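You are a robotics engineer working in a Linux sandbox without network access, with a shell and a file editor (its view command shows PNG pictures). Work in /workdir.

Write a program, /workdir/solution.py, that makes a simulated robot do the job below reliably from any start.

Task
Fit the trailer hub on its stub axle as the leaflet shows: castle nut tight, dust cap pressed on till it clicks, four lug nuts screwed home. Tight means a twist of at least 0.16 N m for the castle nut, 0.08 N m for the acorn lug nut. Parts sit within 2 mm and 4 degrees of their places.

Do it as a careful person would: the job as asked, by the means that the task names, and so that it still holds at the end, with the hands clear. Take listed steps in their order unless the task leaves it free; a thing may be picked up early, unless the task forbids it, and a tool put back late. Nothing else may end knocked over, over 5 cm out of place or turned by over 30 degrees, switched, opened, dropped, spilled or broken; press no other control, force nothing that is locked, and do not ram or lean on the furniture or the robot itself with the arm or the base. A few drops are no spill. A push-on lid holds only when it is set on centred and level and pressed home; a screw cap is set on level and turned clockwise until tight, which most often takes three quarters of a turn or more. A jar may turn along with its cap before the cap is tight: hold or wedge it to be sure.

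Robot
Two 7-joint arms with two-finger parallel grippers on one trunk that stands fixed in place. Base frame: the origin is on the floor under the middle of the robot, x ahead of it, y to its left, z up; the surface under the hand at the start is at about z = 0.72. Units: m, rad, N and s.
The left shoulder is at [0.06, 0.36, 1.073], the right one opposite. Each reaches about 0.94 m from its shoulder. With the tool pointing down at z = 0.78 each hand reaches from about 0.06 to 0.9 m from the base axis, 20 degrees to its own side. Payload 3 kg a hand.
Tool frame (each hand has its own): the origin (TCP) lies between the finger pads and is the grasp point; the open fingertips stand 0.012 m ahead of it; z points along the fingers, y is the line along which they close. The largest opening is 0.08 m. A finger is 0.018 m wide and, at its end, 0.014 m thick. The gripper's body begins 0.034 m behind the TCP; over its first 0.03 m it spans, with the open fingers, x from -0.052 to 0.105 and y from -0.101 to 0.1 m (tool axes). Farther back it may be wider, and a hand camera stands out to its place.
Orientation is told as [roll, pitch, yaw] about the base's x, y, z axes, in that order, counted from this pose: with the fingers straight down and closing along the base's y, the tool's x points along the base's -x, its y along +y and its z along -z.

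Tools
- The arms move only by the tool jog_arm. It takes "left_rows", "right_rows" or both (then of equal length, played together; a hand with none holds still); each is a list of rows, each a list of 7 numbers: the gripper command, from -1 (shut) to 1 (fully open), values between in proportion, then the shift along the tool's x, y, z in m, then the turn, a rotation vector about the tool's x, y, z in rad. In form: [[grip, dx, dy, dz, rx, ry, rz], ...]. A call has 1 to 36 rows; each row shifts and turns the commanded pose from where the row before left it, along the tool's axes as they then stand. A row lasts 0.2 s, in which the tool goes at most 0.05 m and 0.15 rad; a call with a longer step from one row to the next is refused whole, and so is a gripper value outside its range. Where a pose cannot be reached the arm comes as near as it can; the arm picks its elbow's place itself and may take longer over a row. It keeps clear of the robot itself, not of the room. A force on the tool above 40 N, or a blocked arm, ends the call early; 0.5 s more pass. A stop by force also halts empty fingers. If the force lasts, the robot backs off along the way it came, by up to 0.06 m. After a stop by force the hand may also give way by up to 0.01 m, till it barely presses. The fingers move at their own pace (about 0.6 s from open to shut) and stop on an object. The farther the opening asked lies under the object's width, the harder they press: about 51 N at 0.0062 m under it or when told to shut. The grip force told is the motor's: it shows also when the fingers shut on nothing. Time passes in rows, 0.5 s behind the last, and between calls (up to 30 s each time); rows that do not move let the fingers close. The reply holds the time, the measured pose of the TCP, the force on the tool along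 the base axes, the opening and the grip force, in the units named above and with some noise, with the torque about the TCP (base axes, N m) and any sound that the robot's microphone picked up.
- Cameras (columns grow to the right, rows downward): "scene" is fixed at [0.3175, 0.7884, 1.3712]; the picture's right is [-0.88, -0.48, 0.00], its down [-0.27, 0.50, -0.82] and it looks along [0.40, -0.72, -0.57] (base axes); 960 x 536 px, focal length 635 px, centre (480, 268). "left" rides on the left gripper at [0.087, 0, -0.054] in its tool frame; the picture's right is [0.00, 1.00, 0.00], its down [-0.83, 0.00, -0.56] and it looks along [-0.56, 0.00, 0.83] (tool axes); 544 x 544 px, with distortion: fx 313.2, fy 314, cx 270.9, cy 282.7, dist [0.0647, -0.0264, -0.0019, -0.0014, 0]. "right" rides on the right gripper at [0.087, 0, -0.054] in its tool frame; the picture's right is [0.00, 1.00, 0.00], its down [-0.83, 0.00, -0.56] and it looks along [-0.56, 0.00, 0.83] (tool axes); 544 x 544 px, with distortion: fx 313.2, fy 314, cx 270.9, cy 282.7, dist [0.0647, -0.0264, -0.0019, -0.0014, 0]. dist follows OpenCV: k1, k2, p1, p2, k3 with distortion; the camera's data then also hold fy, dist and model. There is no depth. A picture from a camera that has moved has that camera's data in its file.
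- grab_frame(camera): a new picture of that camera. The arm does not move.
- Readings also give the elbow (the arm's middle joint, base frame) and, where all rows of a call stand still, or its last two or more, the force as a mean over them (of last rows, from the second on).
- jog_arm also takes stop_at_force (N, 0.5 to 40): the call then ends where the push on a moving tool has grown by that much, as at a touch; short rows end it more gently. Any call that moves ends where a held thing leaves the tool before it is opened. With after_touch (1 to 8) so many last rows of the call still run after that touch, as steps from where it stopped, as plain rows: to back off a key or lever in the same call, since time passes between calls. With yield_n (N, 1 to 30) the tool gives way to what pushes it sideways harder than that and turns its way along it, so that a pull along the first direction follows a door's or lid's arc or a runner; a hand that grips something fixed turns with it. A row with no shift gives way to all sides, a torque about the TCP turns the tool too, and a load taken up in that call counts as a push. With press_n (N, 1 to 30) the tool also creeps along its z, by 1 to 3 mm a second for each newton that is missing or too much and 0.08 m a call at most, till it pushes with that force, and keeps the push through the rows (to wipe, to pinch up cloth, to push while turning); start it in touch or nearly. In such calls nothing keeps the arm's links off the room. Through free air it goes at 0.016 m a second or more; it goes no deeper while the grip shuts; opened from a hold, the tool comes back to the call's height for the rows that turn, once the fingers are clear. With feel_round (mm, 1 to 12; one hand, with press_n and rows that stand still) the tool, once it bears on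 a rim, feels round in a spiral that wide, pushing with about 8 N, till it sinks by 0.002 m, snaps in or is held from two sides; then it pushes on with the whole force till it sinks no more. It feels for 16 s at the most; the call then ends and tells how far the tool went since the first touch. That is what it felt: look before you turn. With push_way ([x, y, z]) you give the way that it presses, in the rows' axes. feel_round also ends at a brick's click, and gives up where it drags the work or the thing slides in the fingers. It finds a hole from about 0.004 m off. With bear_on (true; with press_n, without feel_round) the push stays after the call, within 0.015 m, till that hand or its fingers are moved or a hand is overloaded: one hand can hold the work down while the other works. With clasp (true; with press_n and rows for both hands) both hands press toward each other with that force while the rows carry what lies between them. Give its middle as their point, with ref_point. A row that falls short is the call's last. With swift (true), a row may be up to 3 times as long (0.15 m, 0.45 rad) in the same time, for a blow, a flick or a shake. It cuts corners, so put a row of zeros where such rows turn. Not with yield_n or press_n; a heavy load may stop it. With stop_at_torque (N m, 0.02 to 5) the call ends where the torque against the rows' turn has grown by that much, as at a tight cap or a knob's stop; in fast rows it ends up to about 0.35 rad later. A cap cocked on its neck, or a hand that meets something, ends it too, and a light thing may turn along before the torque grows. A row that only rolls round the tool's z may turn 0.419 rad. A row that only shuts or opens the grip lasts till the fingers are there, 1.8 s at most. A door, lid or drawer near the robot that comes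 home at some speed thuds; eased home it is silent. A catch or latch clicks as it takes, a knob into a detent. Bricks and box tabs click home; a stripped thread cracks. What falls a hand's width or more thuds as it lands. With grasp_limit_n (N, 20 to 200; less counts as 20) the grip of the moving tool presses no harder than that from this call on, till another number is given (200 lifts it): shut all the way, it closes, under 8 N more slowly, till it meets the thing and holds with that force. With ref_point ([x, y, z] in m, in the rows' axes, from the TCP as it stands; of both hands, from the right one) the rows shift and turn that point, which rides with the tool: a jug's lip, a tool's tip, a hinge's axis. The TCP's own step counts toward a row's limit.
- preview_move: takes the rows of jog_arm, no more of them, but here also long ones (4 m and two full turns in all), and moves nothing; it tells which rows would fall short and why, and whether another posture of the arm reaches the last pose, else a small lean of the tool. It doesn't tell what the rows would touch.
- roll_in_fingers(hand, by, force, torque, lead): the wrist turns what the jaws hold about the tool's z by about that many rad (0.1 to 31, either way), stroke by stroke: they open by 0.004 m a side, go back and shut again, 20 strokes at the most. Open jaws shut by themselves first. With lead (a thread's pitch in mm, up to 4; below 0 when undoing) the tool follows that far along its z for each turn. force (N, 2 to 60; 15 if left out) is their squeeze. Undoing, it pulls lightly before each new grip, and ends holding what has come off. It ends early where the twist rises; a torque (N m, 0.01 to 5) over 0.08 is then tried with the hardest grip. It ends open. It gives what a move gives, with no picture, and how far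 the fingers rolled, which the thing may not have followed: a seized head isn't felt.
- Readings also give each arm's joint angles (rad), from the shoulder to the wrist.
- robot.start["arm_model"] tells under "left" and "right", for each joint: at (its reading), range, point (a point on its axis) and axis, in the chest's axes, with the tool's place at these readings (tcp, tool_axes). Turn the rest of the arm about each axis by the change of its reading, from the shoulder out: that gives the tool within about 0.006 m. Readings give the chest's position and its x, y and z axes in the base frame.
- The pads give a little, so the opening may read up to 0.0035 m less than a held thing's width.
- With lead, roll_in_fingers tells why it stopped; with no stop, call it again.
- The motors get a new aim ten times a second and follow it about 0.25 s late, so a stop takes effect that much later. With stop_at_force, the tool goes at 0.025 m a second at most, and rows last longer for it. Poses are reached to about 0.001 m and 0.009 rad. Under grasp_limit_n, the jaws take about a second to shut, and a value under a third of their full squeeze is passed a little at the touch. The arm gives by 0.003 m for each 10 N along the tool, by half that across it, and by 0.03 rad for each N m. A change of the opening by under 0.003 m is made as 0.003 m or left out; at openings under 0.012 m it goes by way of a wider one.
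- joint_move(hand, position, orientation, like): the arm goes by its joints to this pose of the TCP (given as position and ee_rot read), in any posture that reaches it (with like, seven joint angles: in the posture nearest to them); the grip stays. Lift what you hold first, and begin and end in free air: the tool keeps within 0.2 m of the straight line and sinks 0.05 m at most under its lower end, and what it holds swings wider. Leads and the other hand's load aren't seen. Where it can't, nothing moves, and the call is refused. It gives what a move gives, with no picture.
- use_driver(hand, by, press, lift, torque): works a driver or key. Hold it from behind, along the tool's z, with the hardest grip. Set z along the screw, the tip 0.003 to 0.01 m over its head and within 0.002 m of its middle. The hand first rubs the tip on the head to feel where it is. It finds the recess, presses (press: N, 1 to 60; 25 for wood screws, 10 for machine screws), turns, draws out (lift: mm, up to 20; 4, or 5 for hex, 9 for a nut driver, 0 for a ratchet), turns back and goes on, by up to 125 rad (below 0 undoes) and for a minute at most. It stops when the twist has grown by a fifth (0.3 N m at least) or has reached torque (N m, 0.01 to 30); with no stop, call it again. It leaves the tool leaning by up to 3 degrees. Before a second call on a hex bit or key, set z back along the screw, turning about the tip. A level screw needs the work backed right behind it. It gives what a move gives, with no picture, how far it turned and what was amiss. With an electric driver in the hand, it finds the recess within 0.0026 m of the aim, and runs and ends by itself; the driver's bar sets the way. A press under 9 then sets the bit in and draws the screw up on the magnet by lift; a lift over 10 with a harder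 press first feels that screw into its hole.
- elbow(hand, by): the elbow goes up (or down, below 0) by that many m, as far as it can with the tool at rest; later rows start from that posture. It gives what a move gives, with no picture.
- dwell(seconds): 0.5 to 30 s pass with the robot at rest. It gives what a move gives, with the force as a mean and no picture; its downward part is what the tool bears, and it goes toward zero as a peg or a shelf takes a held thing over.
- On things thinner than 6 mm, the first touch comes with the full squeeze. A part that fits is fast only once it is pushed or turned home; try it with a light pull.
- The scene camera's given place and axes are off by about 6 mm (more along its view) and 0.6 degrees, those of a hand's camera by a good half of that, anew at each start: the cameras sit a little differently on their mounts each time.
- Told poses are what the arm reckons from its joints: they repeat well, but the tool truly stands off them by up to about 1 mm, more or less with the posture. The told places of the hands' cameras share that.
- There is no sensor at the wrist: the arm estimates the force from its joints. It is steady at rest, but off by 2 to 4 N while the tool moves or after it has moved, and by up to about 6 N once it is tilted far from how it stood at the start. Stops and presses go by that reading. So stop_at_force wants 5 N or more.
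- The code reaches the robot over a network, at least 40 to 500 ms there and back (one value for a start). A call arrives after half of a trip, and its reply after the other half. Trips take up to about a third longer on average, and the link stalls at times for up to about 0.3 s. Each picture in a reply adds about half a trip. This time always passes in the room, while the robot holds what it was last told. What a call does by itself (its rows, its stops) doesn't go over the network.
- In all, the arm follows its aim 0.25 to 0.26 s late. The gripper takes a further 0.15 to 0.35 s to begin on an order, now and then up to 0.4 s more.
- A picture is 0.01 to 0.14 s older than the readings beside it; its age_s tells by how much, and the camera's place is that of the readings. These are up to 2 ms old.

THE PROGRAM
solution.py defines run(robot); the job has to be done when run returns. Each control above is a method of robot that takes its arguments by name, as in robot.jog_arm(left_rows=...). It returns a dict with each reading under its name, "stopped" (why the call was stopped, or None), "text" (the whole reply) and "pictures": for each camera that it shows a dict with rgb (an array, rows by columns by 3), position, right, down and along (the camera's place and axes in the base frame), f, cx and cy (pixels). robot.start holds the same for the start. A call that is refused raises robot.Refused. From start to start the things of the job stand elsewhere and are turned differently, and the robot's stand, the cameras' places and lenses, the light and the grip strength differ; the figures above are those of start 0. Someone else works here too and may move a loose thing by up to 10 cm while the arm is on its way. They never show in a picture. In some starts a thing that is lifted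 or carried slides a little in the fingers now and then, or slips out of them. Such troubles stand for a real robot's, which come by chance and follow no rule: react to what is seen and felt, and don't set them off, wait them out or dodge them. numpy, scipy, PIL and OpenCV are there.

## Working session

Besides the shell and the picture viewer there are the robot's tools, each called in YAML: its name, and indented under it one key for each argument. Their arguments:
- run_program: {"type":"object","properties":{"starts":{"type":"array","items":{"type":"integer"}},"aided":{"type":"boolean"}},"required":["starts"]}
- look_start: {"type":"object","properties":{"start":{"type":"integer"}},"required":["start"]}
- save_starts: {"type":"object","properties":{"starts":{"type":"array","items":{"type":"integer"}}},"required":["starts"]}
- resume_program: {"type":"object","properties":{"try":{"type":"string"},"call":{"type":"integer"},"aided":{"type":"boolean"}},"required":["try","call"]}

Start 0 reads:
clock: 0.0
left_position: [0.4858, 0.2414, 1.0741]
left_ee_rot: [0.0, 0.0, 0.0]
left_force: [0.0, 0.0, 0.0]
left_ft_torque: [0.0, 0.0, 0.0]
left_width: 0.0799
left_grip_force: 0.0
left_joint angles: [0.134, -0.321, 0.129, 2.405, 0.047, 1.054, 0.234]
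left_elbow: [0.037, 0.352, 1.3991]
right_position: [0.6462, -0.1657, 1.105]
right_ee_rot: [0.0, 0.0, 0.0]
right_force: [0.0, 0.0, 0.0]
right_ft_torque: [0.0, 0.0, 0.0]
right_width: 0.0799
right_grip_force: 0.1
right_joint angles: [0.229, 0.19, 0.099, 1.735, -0.019, 1.216, 0.333]
right_elbow: [0.1951, -0.32, 1.368]
chest position: [0.0, -0.0, 1.073]
chest axes: [[1.0, 0.0004, 0.0], [-0.0004, 1.0, 0.0], [0.0, 0.0, 1.0]]
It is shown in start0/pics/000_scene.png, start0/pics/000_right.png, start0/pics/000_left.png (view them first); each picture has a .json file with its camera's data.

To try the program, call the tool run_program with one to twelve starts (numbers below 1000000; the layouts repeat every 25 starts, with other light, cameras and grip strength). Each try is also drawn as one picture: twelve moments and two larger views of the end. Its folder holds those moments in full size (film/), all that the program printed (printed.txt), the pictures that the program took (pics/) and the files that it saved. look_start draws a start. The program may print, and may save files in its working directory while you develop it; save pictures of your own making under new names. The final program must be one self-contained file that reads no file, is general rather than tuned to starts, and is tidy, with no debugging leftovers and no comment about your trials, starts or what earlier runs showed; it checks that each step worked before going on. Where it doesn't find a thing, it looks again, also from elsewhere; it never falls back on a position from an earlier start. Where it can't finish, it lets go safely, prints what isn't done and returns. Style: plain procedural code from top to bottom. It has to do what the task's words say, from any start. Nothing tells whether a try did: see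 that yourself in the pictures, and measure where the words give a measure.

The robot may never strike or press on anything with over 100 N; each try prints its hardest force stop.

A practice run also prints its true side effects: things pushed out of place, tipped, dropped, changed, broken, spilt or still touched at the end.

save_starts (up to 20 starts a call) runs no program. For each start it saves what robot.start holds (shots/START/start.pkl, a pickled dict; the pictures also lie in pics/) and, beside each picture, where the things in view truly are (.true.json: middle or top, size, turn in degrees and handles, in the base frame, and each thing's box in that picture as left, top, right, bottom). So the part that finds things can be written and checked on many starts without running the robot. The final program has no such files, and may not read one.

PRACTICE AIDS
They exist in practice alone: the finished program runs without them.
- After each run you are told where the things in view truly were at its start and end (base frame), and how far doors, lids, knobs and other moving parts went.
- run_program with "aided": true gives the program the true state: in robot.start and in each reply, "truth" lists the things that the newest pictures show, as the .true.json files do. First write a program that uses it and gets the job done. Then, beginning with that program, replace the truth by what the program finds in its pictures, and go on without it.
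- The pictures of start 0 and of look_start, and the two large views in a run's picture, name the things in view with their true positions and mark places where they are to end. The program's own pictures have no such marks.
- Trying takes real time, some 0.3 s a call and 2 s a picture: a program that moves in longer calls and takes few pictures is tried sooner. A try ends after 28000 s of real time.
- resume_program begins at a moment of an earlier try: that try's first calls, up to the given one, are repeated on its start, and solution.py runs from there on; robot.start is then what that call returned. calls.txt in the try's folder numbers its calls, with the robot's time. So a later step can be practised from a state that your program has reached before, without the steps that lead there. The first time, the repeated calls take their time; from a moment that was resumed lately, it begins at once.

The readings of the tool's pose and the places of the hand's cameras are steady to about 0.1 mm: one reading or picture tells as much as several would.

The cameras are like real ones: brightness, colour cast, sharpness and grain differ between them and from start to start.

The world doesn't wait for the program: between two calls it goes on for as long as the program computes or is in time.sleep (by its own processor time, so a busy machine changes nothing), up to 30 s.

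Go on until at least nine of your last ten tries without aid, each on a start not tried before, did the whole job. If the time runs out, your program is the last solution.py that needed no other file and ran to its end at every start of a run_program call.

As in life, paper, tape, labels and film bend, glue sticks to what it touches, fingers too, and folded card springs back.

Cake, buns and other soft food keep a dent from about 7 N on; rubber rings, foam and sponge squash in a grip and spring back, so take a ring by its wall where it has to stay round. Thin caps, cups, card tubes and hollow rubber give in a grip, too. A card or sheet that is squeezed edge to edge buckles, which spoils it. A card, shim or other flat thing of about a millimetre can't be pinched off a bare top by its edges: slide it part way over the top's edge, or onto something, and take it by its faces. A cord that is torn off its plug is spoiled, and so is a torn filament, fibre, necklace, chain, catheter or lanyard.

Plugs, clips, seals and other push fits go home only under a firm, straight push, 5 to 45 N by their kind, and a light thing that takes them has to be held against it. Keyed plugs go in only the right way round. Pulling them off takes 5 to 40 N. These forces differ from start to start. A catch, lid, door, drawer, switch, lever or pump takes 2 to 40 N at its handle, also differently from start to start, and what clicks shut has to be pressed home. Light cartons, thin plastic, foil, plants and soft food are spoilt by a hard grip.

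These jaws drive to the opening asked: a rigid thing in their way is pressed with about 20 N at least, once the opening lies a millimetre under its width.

```bash
cd /workdir; ls -laR . | head -50; for f in start0/pics/*.json; do echo $f; cat $f; echo; done; nproc; free -g; python3 -V
```

```text
.:
total 16
drwxr-xr-x  4 agent agent 4096 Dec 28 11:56 .
drwxr-xr-x 22 root  root  4096 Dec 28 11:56 ..
drwxr-xr-x  2 agent agent 4096 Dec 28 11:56 pics
drwxr-xr-x  3 agent agent 4096 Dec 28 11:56 start0

./pics:
total 8
drwxr-xr-x 2 agent agent 4096 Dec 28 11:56 .
drwxr-xr-x 4 agent agent 4096 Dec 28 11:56 ..

./start0:
total 12
drwxr-xr-x 3 agent agent 4096 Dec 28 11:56 .
drwxr-xr-x 4 agent agent 4096 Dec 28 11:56 ..
drwxr-xr-x 2 agent agent 4096 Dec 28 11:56 pics

./start0/pics:
total 1556
drwxr-xr-x 2 agent agent   4096 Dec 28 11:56 .
drwxr-xr-x 3 agent agent   4096 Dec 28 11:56 ..
-rw-r--r-- 1 agent agent    277 Jan  1  1970 000_left.json
-rw-r--r-- 1 agent agent 319952 Jan  1  1970 000_left.png
-rw-r--r-- 1 agent agent    277 Jan  1  1970 000_right.json
-rw-r--r-- 1 agent agent 369795 Jan  1  1970 000_right.png
-rw-r--r-- 1 agent agent    198 Jan  1  1970 000_scene.json
-rw-r--r-- 1 agent agent 876024 Jan  1  1970 000_scene.png
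start0/pics/000_left.json
{"position": [0.3994, 0.2416, 1.1291], "right": [0.0016, 1.0, -0.0009], "down": [0.8264, -0.0009, 0.5631], "along": [0.5631, -0.0017, -0.8264], "f": 313.2, "cx": 270.9, "cy": 282.7, "fy": 314.0, "dist": [0.0647, -0.0264, -0.0019, -0.0014, 0], "model": "radial", "age_s": 0.031}
start0/pics/000_right.json
{"position": [0.5598, -0.1656, 1.1586], "right": [0.0004, 1.0, -0.0006], "down": [0.8264, 0.0001, 0.5631], "along": [0.5631, -0.0007, -0.8264], "f": 313.2, "cx": 270.9, "cy": 282.7, "fy": 314.0, "dist": [0.0647, -0.0264, -0.0019, -0.0014, 0], "model": "radial", "age_s": 0.035}
start0/pics/000_scene.json
{"position": [0.3175, 0.7884, 1.3712], "right": [-0.8763, -0.4817, 0.0], "down": [-0.2723, 0.4954, -0.8249], "along": [0.3973, -0.7229, -0.5652], "f": 635.3, "cx": 480.0, "cy": 268.0, "age_s": 0.09}
2
               total        used        free      shared  buff/cache   available
Mem:               3           0           3           0           0           3
Swap:              0           0           0
Python 3.13.15
```

View /workdir/start0/pics/000_scene.png

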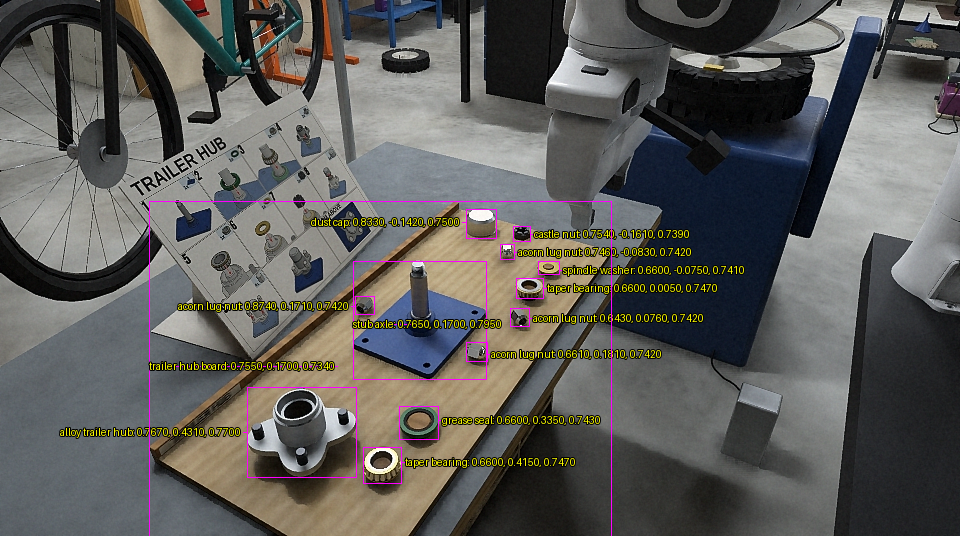

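View /workdir/start0/pics/000_right.png

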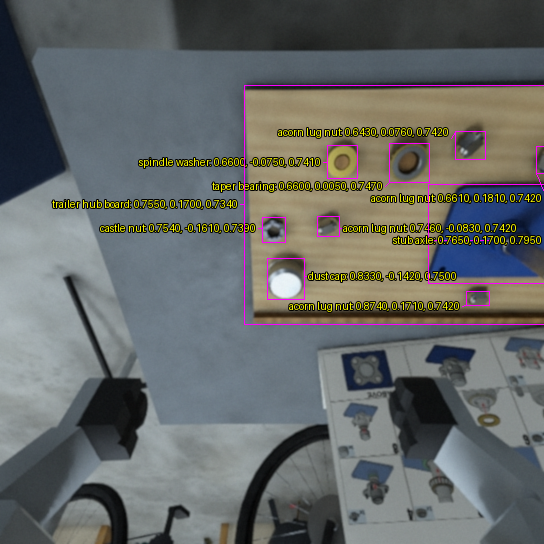

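View /workdir/start0/pics/000_left.png

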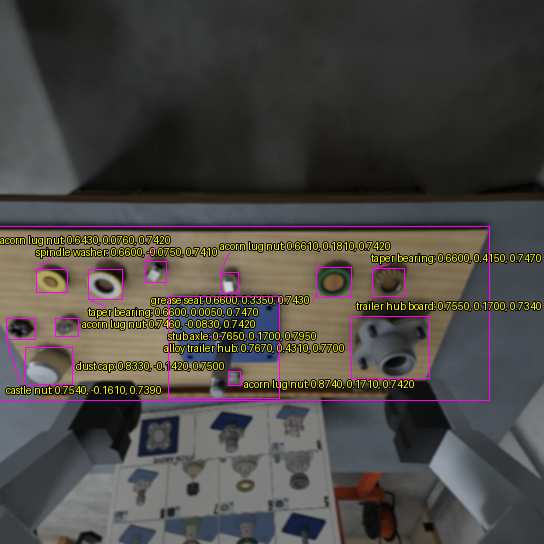

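save_starts:
  starts: [0,1,2,3,4,5,6,7,8,9,10,11,12,13,14,15,16,17,18,19]

```text
shots/0: start.pkl, pics/000_scene.true.json, pics/000_right.true.json, pics/000_left.true.json
shots/1: start.pkl, pics/000_scene.true.json, pics/000_right.true.json, pics/000_left.true.json
shots/2: start.pkl, pics/000_scene.true.json, pics/000_right.true.json, pics/000_left.true.json
shots/3: start.pkl, pics/000_scene.true.json, pics/000_right.true.json, pics/000_left.true.json
shots/4: start.pkl, pics/000_scene.true.json, pics/000_right.true.json, pics/000_left.true.json
shots/5: start.pkl, pics/000_scene.true.json, pics/000_right.true.json, pics/000_left.true.json
shots/6: start.pkl, pics/000_scene.true.json, pics/000_right.true.json, pics/000_left.true.json
shots/7: start.pkl, pics/000_scene.true.json, pics/000_right.true.json, pics/000_left.true.json
shots/8: start.pkl, pics/000_scene.true.json, pics/000_right.true.json, pics/000_left.true.json
shots/9: start.pkl, pics/000_scene.true.json, pics/000_right.true.json, pics/000_left.true.json
shots/10: start.pkl, pics/000_scene.true.json, pics/000_right.true.json, pics/000_left.true.json
shots/11: start.pkl, pics/000_scene.true.json, pics/000_right.true.json, pics/000_left.true.json
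shots/12: start.pkl, pics/000_scene.true.json, pics/000_right.true.json, pics/000_left.true.json
shots/13: start.pkl, pics/000_scene.true.json, pics/000_right.true.json, pics/000_left.true.json
shots/14: start.pkl, pics/000_scene.true.json, pics/000_right.true.json, pics/000_left.true.json
shots/15: start.pkl, pics/000_scene.true.json, pics/000_right.true.json, pics/000_left.true.json
shots/16: start.pkl, pics/000_scene.true.json, pics/000_right.true.json, pics/000_left.true.json
shots/17: start.pkl, pics/000_scene.true.json, pics/000_right.true.json, pics/000_left.true.json
shots/18: start.pkl, pics/000_scene.true.json, pics/000_right.true.json, pics/000_left.true.json
shots/19: start.pkl, pics/000_scene.true.json, pics/000_right.true.json, pics/000_left.true.json
```

```bash
cd /workdir; ls -la shots/0 shots/0/pics; cat shots/0/pics/000_scene.true.json; echo; python3 -c "
import pickle
d=pickle.load(open('shots/0/start.pkl','rb'))
for k,v in d.items():
    if k=='pictures':
        for c,p in v.items(): print(c,{a:(b if a!='rgb' else b.shape) for a,b in p.items()})
    else: print(k,repr(v))
"; pip list 2>/dev/null
```

```text
shots/0:
total 3260
drwxr-xr-x  3 agent agent    4096 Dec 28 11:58 .
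drwxr-xr-x 22 agent agent    4096 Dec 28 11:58 ..
drwxr-xr-x  2 agent agent    4096 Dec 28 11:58 pics
-rw-r--r--  1 agent agent 3324109 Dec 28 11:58 start.pkl

shots/0/pics:
total 1564
drwxr-xr-x 2 agent agent   4096 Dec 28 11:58 .
drwxr-xr-x 3 agent agent   4096 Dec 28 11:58 ..
-rw-r--r-- 1 agent agent    277 Jan  1  1970 000_left.json
-rw-r--r-- 1 agent agent 310198 Jan  1  1970 000_left.png
-rw-r--r-- 1 agent agent   2275 Jan  1  1970 000_left.true.json
-rw-r--r-- 1 agent agent    277 Jan  1  1970 000_right.json
-rw-r--r-- 1 agent agent 364148 Jan  1  1970 000_right.png
-rw-r--r-- 1 agent agent   2197 Jan  1  1970 000_right.true.json
-rw-r--r-- 1 agent agent    198 Jan  1  1970 000_scene.json
-rw-r--r-- 1 agent agent 888993 Jan  1  1970 000_scene.png
-rw-r--r-- 1 agent agent   2285 Jan  1  1970 000_scene.true.json
{"time_s": 0.0, "things": [{"name": "grease seal", "centre": [0.66, 0.335, 0.743], "size": [0.05, 0.05, 0.006], "yaw": -90.0, "tilt": 0, "foot_top_z": [0.74, 0.746], "box": [399, 406, 438, 439]}, {"name": "taper bearing", "centre": [0.66, 0.415, 0.747], "size": [0.045, 0.045, 0.014], "yaw": -90.0, "tilt": 0, "foot_top_z": [0.74, 0.754], "box": [363, 447, 401, 483]}, {"name": "taper bearing", "centre": [0.66, 0.005, 0.747], "size": [0.045, 0.045, 0.014], "yaw": -90.0, "tilt": 180, "foot_top_z": [0.74, 0.754], "box": [516, 278, 543, 298]}, {"name": "alloy trailer hub", "centre": [0.767, 0.431, 0.77], "size": [0.101, 0.101, 0.076], "yaw": 88.0, "tilt": 0, "foot_top_z": [0.732, 0.808], "box": [247, 387, 356, 477]}, {"name": "spindle washer", "centre": [0.66, -0.075, 0.741], "size": [0.038, 0.036, 0.003], "yaw": -90.0, "tilt": 0, "foot_top_z": [0.74, 0.743], "box": [538, 261, 559, 274]}, {"name": "castle nut", "centre": [0.754, -0.161, 0.739], "size": [0.035, 0.03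, 0.015], "yaw": -112.0, "tilt": 0, "foot_top_z": [0.732, 0.747], "box": [513, 226, 530, 241]}, {"name": "dust cap", "centre": [0.833, -0.142, 0.75], "size": [0.058, 0.058, 0.035], "yaw": 135.0, "tilt": 0, "foot_top_z": [0.732, 0.767], "box": [466, 209, 496, 238]}, {"name": "acorn lug nut", "centre": [0.874, 0.171, 0.742], "size": [0.024, 0.021, 0.028], "yaw": 5.0, "tilt": 90, "foot_top_z": [0.732, 0.753], "box": [355, 296, 374, 314]}, {"name": "acorn lug nut", "centre": [0.746, -0.083, 0.742], "size": [0.024, 0.021, 0.028], "yaw": -153.0, "tilt": 90, "foot_top_z": [0.732, 0.753], "box": [500, 244, 514, 259]}, {"name": "acorn lug nut", "centre": [0.661, 0.181, 0.742], "size": [0.024, 0.021, 0.028], "yaw": -85.0, "tilt": 90, "foot_top_z": [0.732, 0.753], "box": [466, 342, 487, 361]}, {"name": "acorn lug nut", "centre": [0.643, 0.076, 0.742], "size": [0.024, 0.021, 0.028], "yaw": 53.0, "tilt": 90, "foot_top_z": [0.732, 0.753], "box": [510, 308, 529, 326]}, {"name": "stub axle", "centre": [0.765, 0.17, 0.795], "size": [0.17, 0.14, 0.126], "yaw": -90.0, "tilt": 0, "foot_top_z": [0.732, 0.858], "box": [353, 261, 486, 379]}, {"name": "trailer hub board", "centre": [0.755, 0.17, 0.734], "size": [0.73, 0.34, 0.028], "yaw": -90.0, "tilt": 0, "foot_top_z": [0.72, 0.748], "box": [149, 201, 611, 536]}]}
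stopped None
text 'clock: 0.0\nleft_position: [0.4858, 0.2414, 1.0741]\nleft_ee_rot: [0.0, 0.0, 0.0]\nleft_force: [0.0, 0.0, 0.0]\nleft_ft_torque: [0.0, 0.0, 0.0]\nleft_width: 0.0799\nleft_grip_force: 0.0\nleft_joint angles: [0.134, -0.321, 0.129, 2.405, 0.047, 1.054, 0.234]\nleft_elbow: [0.037, 0.352, 1.3991]\nright_position: [0.6462, -0.1657, 1.105]\nright_ee_rot: [0.0, 0.0, 0.0]\nright_force: [0.0, 0.0, 0.0]\nright_ft_torque: [0.0, 0.0, 0.0]\nright_width: 0.0799\nright_grip_force: 0.1\nright_joint angles: [0.229, 0.19, 0.099, 1.735, -0.019, 1.216, 0.333]\nright_elbow: [0.1951, -0.32, 1.368]\nchest position: [0.0, -0.0, 1.073]\nchest axes: [[1.0, 0.0004, 0.0], [-0.0004, 1.0, 0.0], [0.0, 0.0, 1.0]]'
clock 0.0
left_position [0.4858, 0.2414, 1.0741]
left_ee_rot [0.0, 0.0, 0.0]
left_force [0.0, 0.0, 0.0]
left_ft_torque [0.0, 0.0, 0.0]
left_width 0.0799
left_grip_force 0.0
left_joint angles [0.134, -0.321, 0.129, 2.405, 0.047, 1.054, 0.234]
left_elbow [0.037, 0.352, 1.3991]
right_position [0.6462, -0.1657, 1.105]
right_ee_rot [0.0, 0.0, 0.0]
right_force [0.0, 0.0, 0.0]
right_ft_torque [0.0, 0.0, 0.0]
right_width 0.0799
right_grip_force 0.1
right_joint angles [0.229, 0.19, 0.099, 1.735, -0.019, 1.216, 0.333]
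right_elbow [0.1951, -0.32, 1.368]
chest position [0.0, -0.0, 1.073]
chest axes [[1.0, 0.0004, 0.0], [-0.0004, 1.0, 0.0], [0.0, 0.0, 1.0]]
scene {'position': array([0.3175, 0.7884, 1.3712]), 'right': array([-0.8763, -0.4817,  0.    ]), 'down': array([-0.2723,  0.4954, -0.8249]), 'along': array([ 0.3973, -0.7229, -0.5652]), 'f': 635.3, 'cx': 480.0, 'cy': 268.0, 'age_s': 0.09, 'rgb': (536, 960, 3)}
right {'position': array([ 0.5598, -0.1656,  1.1586]), 'right': array([ 4.e-04,  1.e+00, -6.e-04]), 'down': array([8.264e-01, 1.000e-04, 5.631e-01]), 'along': array([ 5.631e-01, -7.000e-04, -8.264e-01]), 'f': 313.2, 'cx': 270.9, 'cy': 282.7, 'fy': 314.0, 'dist': array([ 0.0647, -0.0264, -0.0019, -0.0014,  0.    ]), 'model': 'radial', 'age_s': 0.035, 'rgb': (544, 544, 3)}
left {'position': array([0.3994, 0.2416, 1.1291]), 'right': array([ 1.6e-03,  1.0e+00, -9.0e-04]), 'down': array([ 0.8264, -0.0009,  0.5631]), 'along': array([ 0.5631, -0.0017, -0.8264]), 'f': 313.2, 'cx': 270.9, 'cy': 282.7, 'fy': 314.0, 'dist': array([ 0.0647, -0.0264, -0.0019, -0.0014,  0.    ]), 'model': 'radial', 'age_s': 0.031, 'rgb': (544, 544, 3)}
arm_model {'left': {'at': [0.13474, -0.32062, 0.1295, 2.40524, 0.04712, 1.05488, 0.23353], 'range': [[-2.86234, 2.86234], [-1.72788, 1.72788], [-2.86234, 2.86234], [0.10472, 3.03687], [-2.86234, 2.86234], [-0.57596, 3.12414], [-3.64774, 2.07694]], 'point': [[0.06, 0.36, 0.0], [0.06, 0.36, 0.0], [-0.0387, 0.3734, 0.2999], [0.0368, 0.3524, 0.3257], [0.4003, 0.2615, 0.208], [0.4003, 0.2615, 0.208], [0.4859, 0.241, 0.101]], 'axis': [[0.0, 0.0, -1.0], [0.1344, 0.9909, 0.0], [0.3124, -0.0424, -0.949], [0.2548, 0.9661, 0.0407], [-0.846, 0.2023, 0.4932], [0.2324, 0.9726, -0.0002], [-0.0001, 0.0002, 1.0]], 'slides': [False, False, False, False, False, False, False], 'tcp':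 [0.4859, 0.241, 0.001], 'tool_axes': [[-1.0, 0.0011, -0.0001], [0.0011, 1.0, -0.0002], [0.0001, -0.0002, -1.0]]}, 'right': {'at': [0.22777, 0.19024, 0.09983, 1.73521, -0.02007, 1.21667, 0.33266], 'range': [[-2.86234, 2.86234], [-1.72788, 1.72788], [-2.86234, 2.86234], [0.10472, 3.03687], [-2.86234, 2.86234], [-0.57596, 3.12414], [-3.64774, 2.07694]], 'point': [[0.06, -0.36, 0.0], [0.06, -0.36, 0.0], [0.1182, -0.3465, 0.3103], [0.1949, -0.3203, 0.2948], [0.5629, -0.1948, 0.2391], [0.5629, -0.1948, 0.2391], [0.6461, -0.1661, 0.1322]], 'axis': [[0.0, 0.0, 1.0], [-0.2259, 0.9742, 0.0], [0.1842, 0.0427, 0.982], [-0.3201, 0.9472, 0.0188], [0.8866, 0.3065, -0.3464], [-0.3267, 0.9451, 0.0], [0.0004, 0.0002, -1.0]], 'slides': [False, False, False, False, False, False, False], 'tcp': [0.6461, -0.166, 0.0322], 'tool_axes': [[-1.0, -0.0002, -0.0004], [-0.0002, 1.0, 0.0002], [0.0004, 0.0002, -1.0]]}}
```

save_starts:
  starts: [20,21,22,23,24,25,26,27,28,29,30,31,32,33,34,35,36,37,38,39]

```text
shots/20: start.pkl, pics/000_scene.true.json, pics/000_right.true.json, pics/000_left.true.json
shots/21: start.pkl, pics/000_scene.true.json, pics/000_right.true.json, pics/000_left.true.json
shots/22: start.pkl, pics/000_scene.true.json, pics/000_right.true.json, pics/000_left.true.json
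shots/23: start.pkl, pics/000_scene.true.json, pics/000_right.true.json, pics/000_left.true.json
shots/24: start.pkl, pics/000_scene.true.json, pics/000_right.true.json, pics/000_left.true.json
shots/25: start.pkl, pics/000_scene.true.json, pics/000_right.true.json, pics/000_left.true.json
shots/26: start.pkl, pics/000_scene.true.json, pics/000_right.true.json, pics/000_left.true.json
shots/27: start.pkl, pics/000_scene.true.json, pics/000_right.true.json, pics/000_left.true.json
shots/28: start.pkl, pics/000_scene.true.json, pics/000_right.true.json, pics/000_left.true.json
shots/29: start.pkl, pics/000_scene.true.json, pics/000_right.true.json, pics/000_left.true.json
shots/30: start.pkl, pics/000_scene.true.json, pics/000_right.true.json, pics/000_left.true.json
shots/31: start.pkl, pics/000_scene.true.json, pics/000_right.true.json, pics/000_left.true.json
shots/32: start.pkl, pics/000_scene.true.json, pics/000_right.true.json, pics/000_left.true.json
shots/33: start.pkl, pics/000_scene.true.json, pics/000_right.true.json, pics/000_left.true.json
shots/34: start.pkl, pics/000_scene.true.json, pics/000_right.true.json, pics/000_left.true.json
shots/35: start.pkl, pics/000_scene.true.json, pics/000_right.true.json, pics/000_left.true.json
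shots/36: start.pkl, pics/000_scene.true.json, pics/000_right.true.json, pics/000_left.true.json
shots/37: start.pkl, pics/000_scene.true.json, pics/000_right.true.json, pics/000_left.true.json
shots/38: start.pkl, pics/000_scene.true.json, pics/000_right.true.json, pics/000_left.true.json
shots/39: start.pkl, pics/000_scene.true.json, pics/000_right.true.json, pics/000_left.true.json
```

```bash
cd /workdir; mkdir -p v; python3 -c "
import cv2,numpy as np
for k,ss in enumerate([range(0,6),range(6,12),range(12,18),range(18,24)]):
    ims=[cv2.imread(f'shots/{s}/pics/000_scene.png') for s in ss]
    ims=[cv2.resize(i,(960,536)) for i in ims]
    for i,s in zip(ims,ss): cv2.putText(i,str(s),(10,30),0,1,(0,255,255),2)
    cv2.imwrite(f'v/m{k}.png',np.vstack([np.hstack(ims[i:i+2]) for i in (0,2,4)]))
"
```

```text
(no output)
```

View /workdir/v/m0.png

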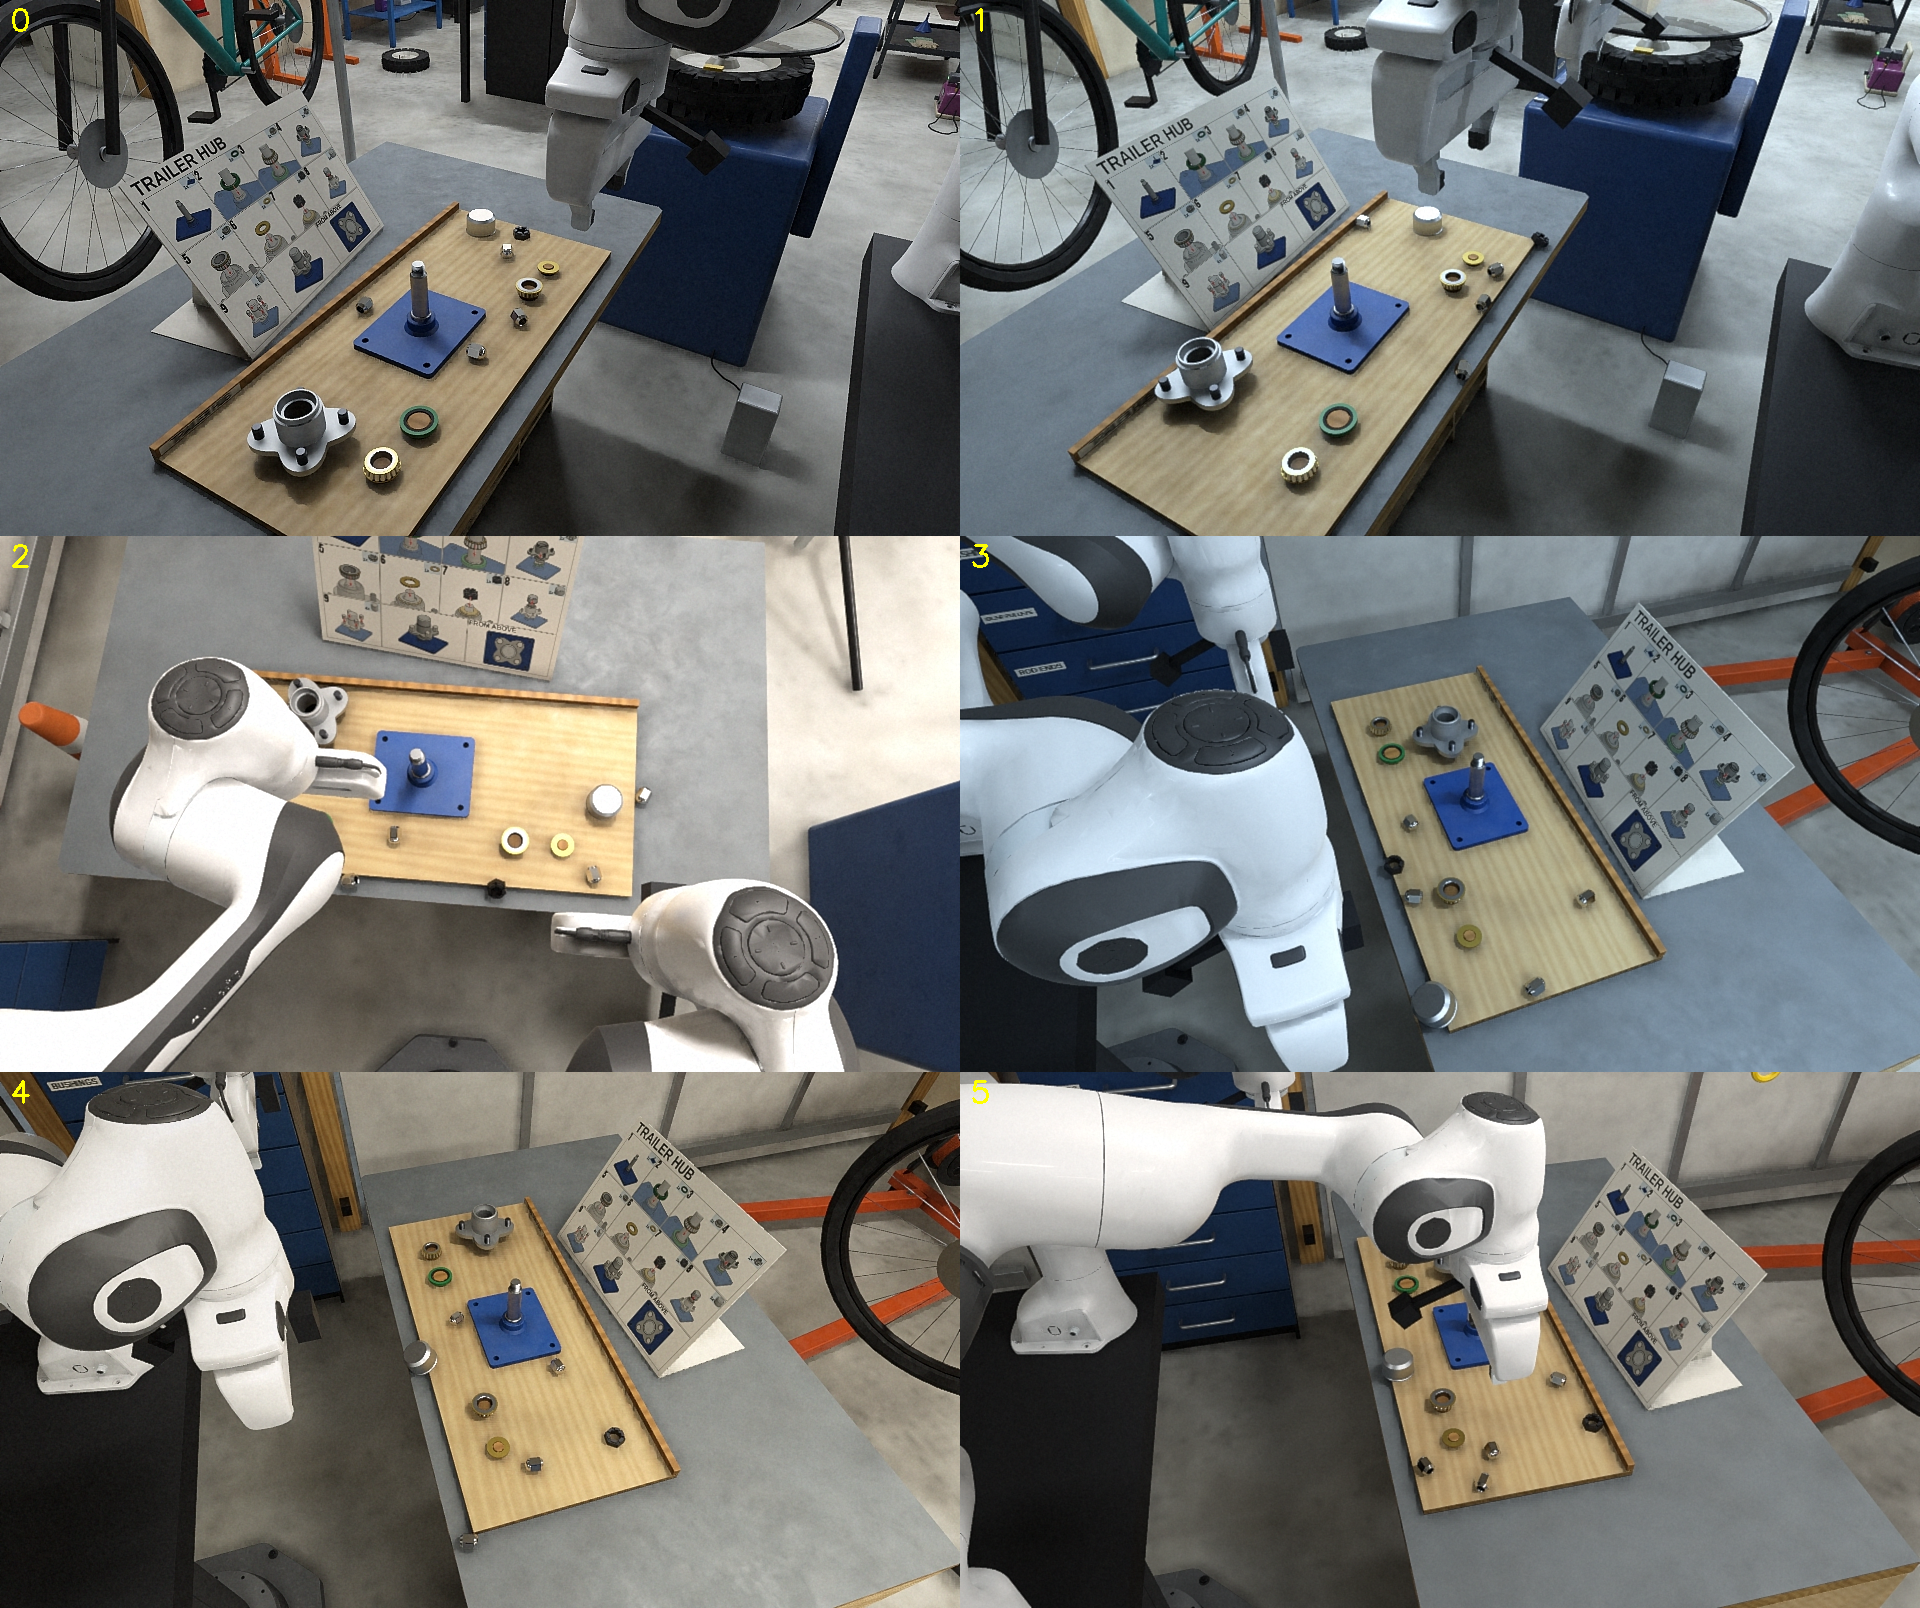

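```bash
cd /workdir; cat > lay.py <<'E'
import json,sys
def things(s):
    out=[]
    for ss in (s,s+25):
      for c in ('scene','left','right'):
        try: t=json.load(open(f'shots/{ss}/pics/000_{c}.true.json'))['things']
        except FileNotFoundError: continue
        for x in t:
            if not any(o['name']==x['name'] and sum(abs(a-b) for a,b in zip(o['centre'],x['centre']))<0.01 for o in out): out.append(x)
    return out
if __name__=='__main__':
  for s in range(25):
    T=things(s)
    print('==',s,len(T))
    print('   ', '; '.join(f"{x['name'].split()[-2][:4]}{x['name'].split()[-1][:3]} {x['centre'][0]:.3f},{x['centre'][1]:.3f},{x['centre'][2]:.3f} y{x['yaw']:.0f} t{x['tilt']}" for x in T if x['name'] not in('taper bearing','spindle washer','trailer hub board')))
E
python3 lay.py
```

```text
== 0 13
    greasea 0.660,0.335,0.743 y-90 t0; traihub 0.767,0.431,0.770 y88 t0; castnut 0.754,-0.161,0.739 y-112 t0; dustcap 0.833,-0.142,0.750 y135 t0; lugnut 0.874,0.171,0.742 y5 t90; lugnut 0.746,-0.083,0.742 y-153 t90; lugnut 0.661,0.181,0.742 y-85 t90; lugnut 0.643,0.076,0.742 y53 t90; stubaxl 0.765,0.170,0.795 y-90 t0
== 1 11
    greasea 0.660,0.185,0.743 y-90 t0; traihub 0.855,0.219,0.770 y17 t0; castnut 0.578,-0.348,0.734 y-49 t28; dustcap 0.785,-0.283,0.750 y-105 t0; lugnut 0.560,0.018,0.730 y-164 t90; lugnut 0.609,-0.210,0.742 y-30 t90; lugnut 0.592,-0.121,0.742 y0 t90; lugnut 0.898,-0.229,0.742 y91 t90
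== 2 13
    greasea 0.660,0.235,0.743 y-90 t0; traihub 0.853,0.265,0.770 y-12 t0; castnut 0.579,-0.071,0.737 y-167 t39; dustcap 0.738,-0.241,0.750 y178 t0; lugnut 0.574,0.174,0.733 y-130 t115; lugnut 0.655,0.106,0.742 y-85 t90; lugnut 0.615,-0.229,0.742 y-71 t90; lugnut 0.758,-0.310,0.731 y-116 t90; stubaxl 0.765,0.070,0.795 y-90 t0
== 3 13
    greasea 0.710,0.285,0.743 y-90 t0; traihub 0.820,0.289,0.770 y-51 t0; castnut 0.641,0.038,0.739 y-123 t0; dustcap 0.624,-0.208,0.747 y4 t21; lugnut 0.694,0.111,0.742 y12 t90; lugnut 0.907,-0.123,0.742 y-75 t90; lugnut 0.653,-0.031,0.742 y-113 t90; lugnut 0.770,-0.230,0.742 y106 t90; stubaxl 0.815,0.120,0.795 y-90 t0
== 4 11
    greasea 0.660,0.385,0.743 y-90 t0; traihub 0.786,0.487,0.770 y35 t0; castnut 0.852,-0.059,0.739 y83 t0; dustcap 0.574,0.189,0.747 y51 t21; lugnut 0.576,-0.155,0.731 y71 t90; lugnut 0.812,0.100,0.742 y11 t90; lugnut 0.706,-0.070,0.742 y-101 t90; lugnut 0.663,0.263,0.742 y-66 t90
== 5 13
    greasea 0.660,0.335,0.743 y-90 t0; traihub 0.787,0.359,0.770 y-48 t0; castnut 0.895,-0.093,0.739 y89 t0; dustcap 0.601,0.107,0.750 y30 t0; lugnut 0.715,-0.116,0.742 y1 t90; lugnut 0.685,-0.171,0.742 y146 t90; lugnut 0.870,0.014,0.742 y-131 t90; lugnut 0.604,-0.120,0.742 y-161 t90; stubaxl 0.765,0.170,0.795 y-90 t0
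== 6 13
    greasea 0.660,0.335,0.743 y-90 t0; traihub 0.783,0.426,0.770 y167 t0; castnut 0.863,-0.154,0.739 y-21 t0; dustcap 0.727,-0.087,0.750 y10 t0; lugnut 0.897,0.197,0.742 y124 t90; lugnut 0.648,0.142,0.742 y87 t90; lugnut 0.569,0.005,0.730 y-126 t90; lugnut 0.787,-0.187,0.742 y144 t90; stubaxl 0.765,0.170,0.795 y-90 t0
== 7 13
    greasea 0.660,0.285,0.743 y-90 t0; traihub 0.832,0.388,0.770 y69 t0; castnut 0.787,-0.262,0.727 y-111 t0; dustcap 0.671,-0.208,0.750 y-87 t0; lugnut 0.827,-0.196,0.742 y-110 t90; lugnut 0.599,-0.119,0.742 y90 t90; lugnut 0.720,0.237,0.742 y-50 t90; lugnut 0.715,0.005,0.742 y-27 t90; stubaxl 0.765,0.120,0.795 y-90 t0
== 8 13
    greasea 0.660,0.335,0.743 y-90 t0; traihub 0.787,0.446,0.770 y103 t0; castnut 0.895,-0.110,0.739 y-85 t0; dustcap 0.622,0.142,0.750 y-8 t0; lugnut 0.690,-0.212,0.730 y-129 t90; lugnut 0.845,-0.223,0.730 y-74 t90; lugnut 0.611,-0.046,0.742 y-136 t90; lugnut 0.871,0.282,0.742 y151 t90; stubaxl 0.765,0.170,0.795 y-90 t0
== 9 13
    greasea 0.660,0.185,0.743 y-90 t0; traihub 0.779,0.177,0.770 y84 t0; castnut 0.598,-0.182,0.739 y-47 t0; dustcap 0.606,-0.307,0.750 y-105 t0; lugnut 0.820,-0.117,0.742 y-101 t90; lugnut 0.710,-0.108,0.742 y-168 t90; lugnut 0.852,-0.314,0.742 y31 t90; lugnut 0.858,-0.210,0.742 y-54 t90; stubaxl 0.765,0.020,0.795 y-90 t0
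== 10 13
    greasea 0.660,0.235,0.743 y-90 t0; traihub 0.832,0.347,0.770 y-23 t0; castnut 0.723,-0.138,0.739 y-100 t0; dustcap 0.616,-0.313,0.745 y-46 t17; lugnut 0.804,0.246,0.742 y-42 t90; lugnut 0.643,-0.004,0.742 y80 t90; lugnut 0.894,-0.135,0.742 y-77 t90; lugnut 0.823,-0.074,0.742 y28 t90; stubaxl 0.765,0.070,0.795 y-90 t0
== 11 13
    greasea 0.660,0.185,0.743 y-90 t0; traihub 0.792,0.184,0.770 y-177 t0; castnut 0.763,-0.302,0.739 y-151 t0; dustcap 0.621,-0.068,0.750 y-112 t0; lugnut 0.725,-0.104,0.742 y42 t90; lugnut 0.611,-0.324,0.742 y-137 t90; lugnut 0.828,-0.281,0.742 y8 t90; lugnut 0.895,-0.172,0.742 y107 t90; stubaxl 0.765,0.020,0.795 y-90 t0
== 12 13
    greasea 0.660,0.285,0.743 y-90 t0; traihub 0.752,0.419,0.770 y91 t0; castnut 0.790,-0.052,0.739 y-21 t0; dustcap 0.603,-0.239,0.747 y106 t23; lugnut 0.675,0.006,0.742 y167 t90; lugnut 0.723,-0.064,0.742 y-178 t90; lugnut 0.603,0.059,0.742 y125 t90; lugnut 0.778,-0.287,0.731 y78 t90; stubaxl 0.765,0.120,0.795 y-90 t0
== 13 13
    greasea 0.660,0.285,0.743 y-90 t0; traihub 0.776,0.379,0.770 y113 t0; castnut 0.695,-0.257,0.734 y-30 t26; dustcap 0.786,-0.134,0.750 y-73 t0; lugnut 0.871,0.071,0.742 y107 t90; lugnut 0.613,0.137,0.742 y-166 t90; lugnut 0.799,-0.259,0.731 y-64 t96; lugnut 0.568,-0.251,0.730 y25 t90; stubaxl 0.765,0.120,0.795 y-90 t0
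== 14 13
    greasea 0.660,0.185,0.743 y-90 t0; traihub 0.821,0.276,0.770 y135 t0; castnut 0.623,-0.344,0.739 y43 t0; dustcap 0.884,-0.202,0.750 y-167 t0; lugnut 0.568,0.013,0.730 y24 t90; lugnut 0.827,-0.279,0.742 y-90 t90; lugnut 0.647,-0.014,0.742 y-171 t90; lugnut 0.572,-0.069,0.731 y-180 t90; stubaxl 0.765,0.020,0.795 y-90 t0
== 15 13
    greasea 0.660,0.285,0.743 y-90 t0; traihub 0.854,0.330,0.770 y-11 t0; castnut 0.609,-0.263,0.733 y103 t24; dustcap 0.627,0.095,0.750 y13 t0; lugnut 0.621,0.172,0.742 y-90 t90; lugnut 0.768,-0.159,0.742 y88 t90; lugnut 0.592,-0.137,0.742 y136 t90; lugnut 0.622,-0.212,0.742 y7 t90; stubaxl 0.765,0.120,0.795 y-90 t0
== 16 13
    greasea 0.660,0.285,0.743 y-90 t0; traihub 0.786,0.431,0.770 y61 t0; castnut 0.837,-0.197,0.739 y51 t0; dustcap 0.589,-0.058,0.750 y-102 t0; lugnut 0.631,0.156,0.742 y49 t90; lugnut 0.627,0.010,0.742 y28 t90; lugnut 0.896,0.251,0.742 y-50 t90; lugnut 0.766,0.004,0.742 y-87 t90; stubaxl 0.765,0.120,0.795 y-90 t0
== 17 11
    greasea 0.660,0.335,0.743 y-90 t0; traihub 0.835,0.410,0.770 y73 t0; castnut 0.820,-0.095,0.739 y91 t0; dustcap 0.605,0.162,0.750 y-24 t0; lugnut 0.641,0.082,0.742 y176 t90; lugnut 0.744,-0.211,0.731 y-41 t90; lugnut 0.872,-0.118,0.742 y-151 t90; lugnut 0.880,0.204,0.742 y-26 t90
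== 18 13
    greasea 0.660,0.185,0.743 y-90 t0; traihub 0.786,0.266,0.770 y14 t0; castnut 0.723,-0.326,0.739 y-135 t0; dustcap 0.577,-0.202,0.748 y-12 t25; lugnut 0.897,-0.158,0.742 y60 t90; lugnut 0.627,0.062,0.742 y41 t90; lugnut 0.874,-0.089,0.742 y-132 t90; lugnut 0.595,-0.008,0.742 y-175 t90; stubaxl 0.765,0.020,0.795 y-90 t0
== 19 12
    greasea 0.660,0.285,0.743 y-90 t0; traihub 0.782,0.305,0.770 y-4 t0; castnut 0.575,-0.065,0.735 y-69 t30; dustcap 0.835,-0.254,0.747 y42 t24; lugnut 0.818,-0.086,0.742 y-172 t90; lugnut 0.602,0.095,0.742 y112 t90; lugnut 0.588,-0.183,0.742 y1 t90; lugnut 0.754,-0.259,0.731 y125 t90; stubaxl 0.765,0.120,0.795 y-90 t0
== 20 13
    greasea 0.660,0.285,0.743 y-90 t0; traihub 0.805,0.429,0.770 y112 t0; castnut 0.735,-0.061,0.739 y-71 t0; dustcap 0.696,-0.215,0.750 y-5 t0; lugnut 0.650,0.118,0.742 y53 t90; lugnut 0.842,-0.236,0.742 y-179 t90; lugnut 0.885,-0.042,0.742 y-81 t90; lugnut 0.765,-0.116,0.742 y162 t90; stubaxl 0.765,0.120,0.795 y-90 t0
== 21 13
    greasea 0.660,0.285,0.743 y-90 t0; traihub 0.764,0.364,0.770 y-90 t0; castnut 0.677,-0.263,0.727 y79 t0; dustcap 0.750,-0.216,0.750 y-24 t0; lugnut 0.894,0.208,0.742 y157 t90; lugnut 0.596,-0.259,0.734 y-157 t65; lugnut 0.609,0.058,0.742 y-59 t90; lugnut 0.823,-0.219,0.742 y-61 t90; stubaxl 0.765,0.120,0.795 y-90 t0
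== 22 11
    greasea 0.710,0.335,0.743 y-90 t0; traihub 0.688,0.510,0.770 y-8 t0; castnut 0.863,-0.113,0.739 y40 t0; dustcap 0.648,-0.126,0.750 y91 t0; lugnut 0.761,-0.071,0.742 y-23 t90; lugnut 0.749,-0.212,0.731 y110 t90; lugnut 0.667,-0.061,0.742 y103 t90; lugnut 0.817,-0.058,0.742 y-76 t90
== 23 11
    greasea 0.660,0.335,0.743 y-90 t0; traihub 0.817,0.450,0.770 y-41 t0; castnut 0.775,-0.071,0.739 y11 t0; dustcap 0.581,-0.187,0.745 y-175 t16; lugnut 0.570,-0.088,0.731 y5 t90; lugnut 0.603,0.039,0.742 y179 t90; lugnut 0.867,-0.068,0.742 y114 t90; lugnut 0.569,-0.034,0.731 y82 t90
== 24 11
    greasea 0.660,0.285,0.743 y-90 t0; traihub 0.769,0.429,0.770 y-103 t0; castnut 0.818,-0.101,0.739 y95 t0; dustcap 0.618,-0.217,0.750 y-40 t0; lugnut 0.591,0.051,0.742 y135 t90; lugnut 0.569,-0.094,0.730 y141 t90; lugnut 0.860,0.104,0.742 y85 t90; lugnut 0.638,0.062,0.742 y-103 t90
```

```bash
cd /workdir; python3 -c "
import cv2,numpy as np
i=cv2.imread('shots/0/pics/000_scene.png')
src=np.float32([[117,183],[305,92],[385,232],[250,357]])
H=cv2.getPerspectiveTransform(src,np.float32([[0,0],[1400,0],[1400,1000],[0,1000]]))
cv2.imwrite('v/leaf.png',cv2.warpPerspective(i,H,(1400,1000),flags=cv2.INTER_CUBIC))
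"
```

```text
(no output)
```

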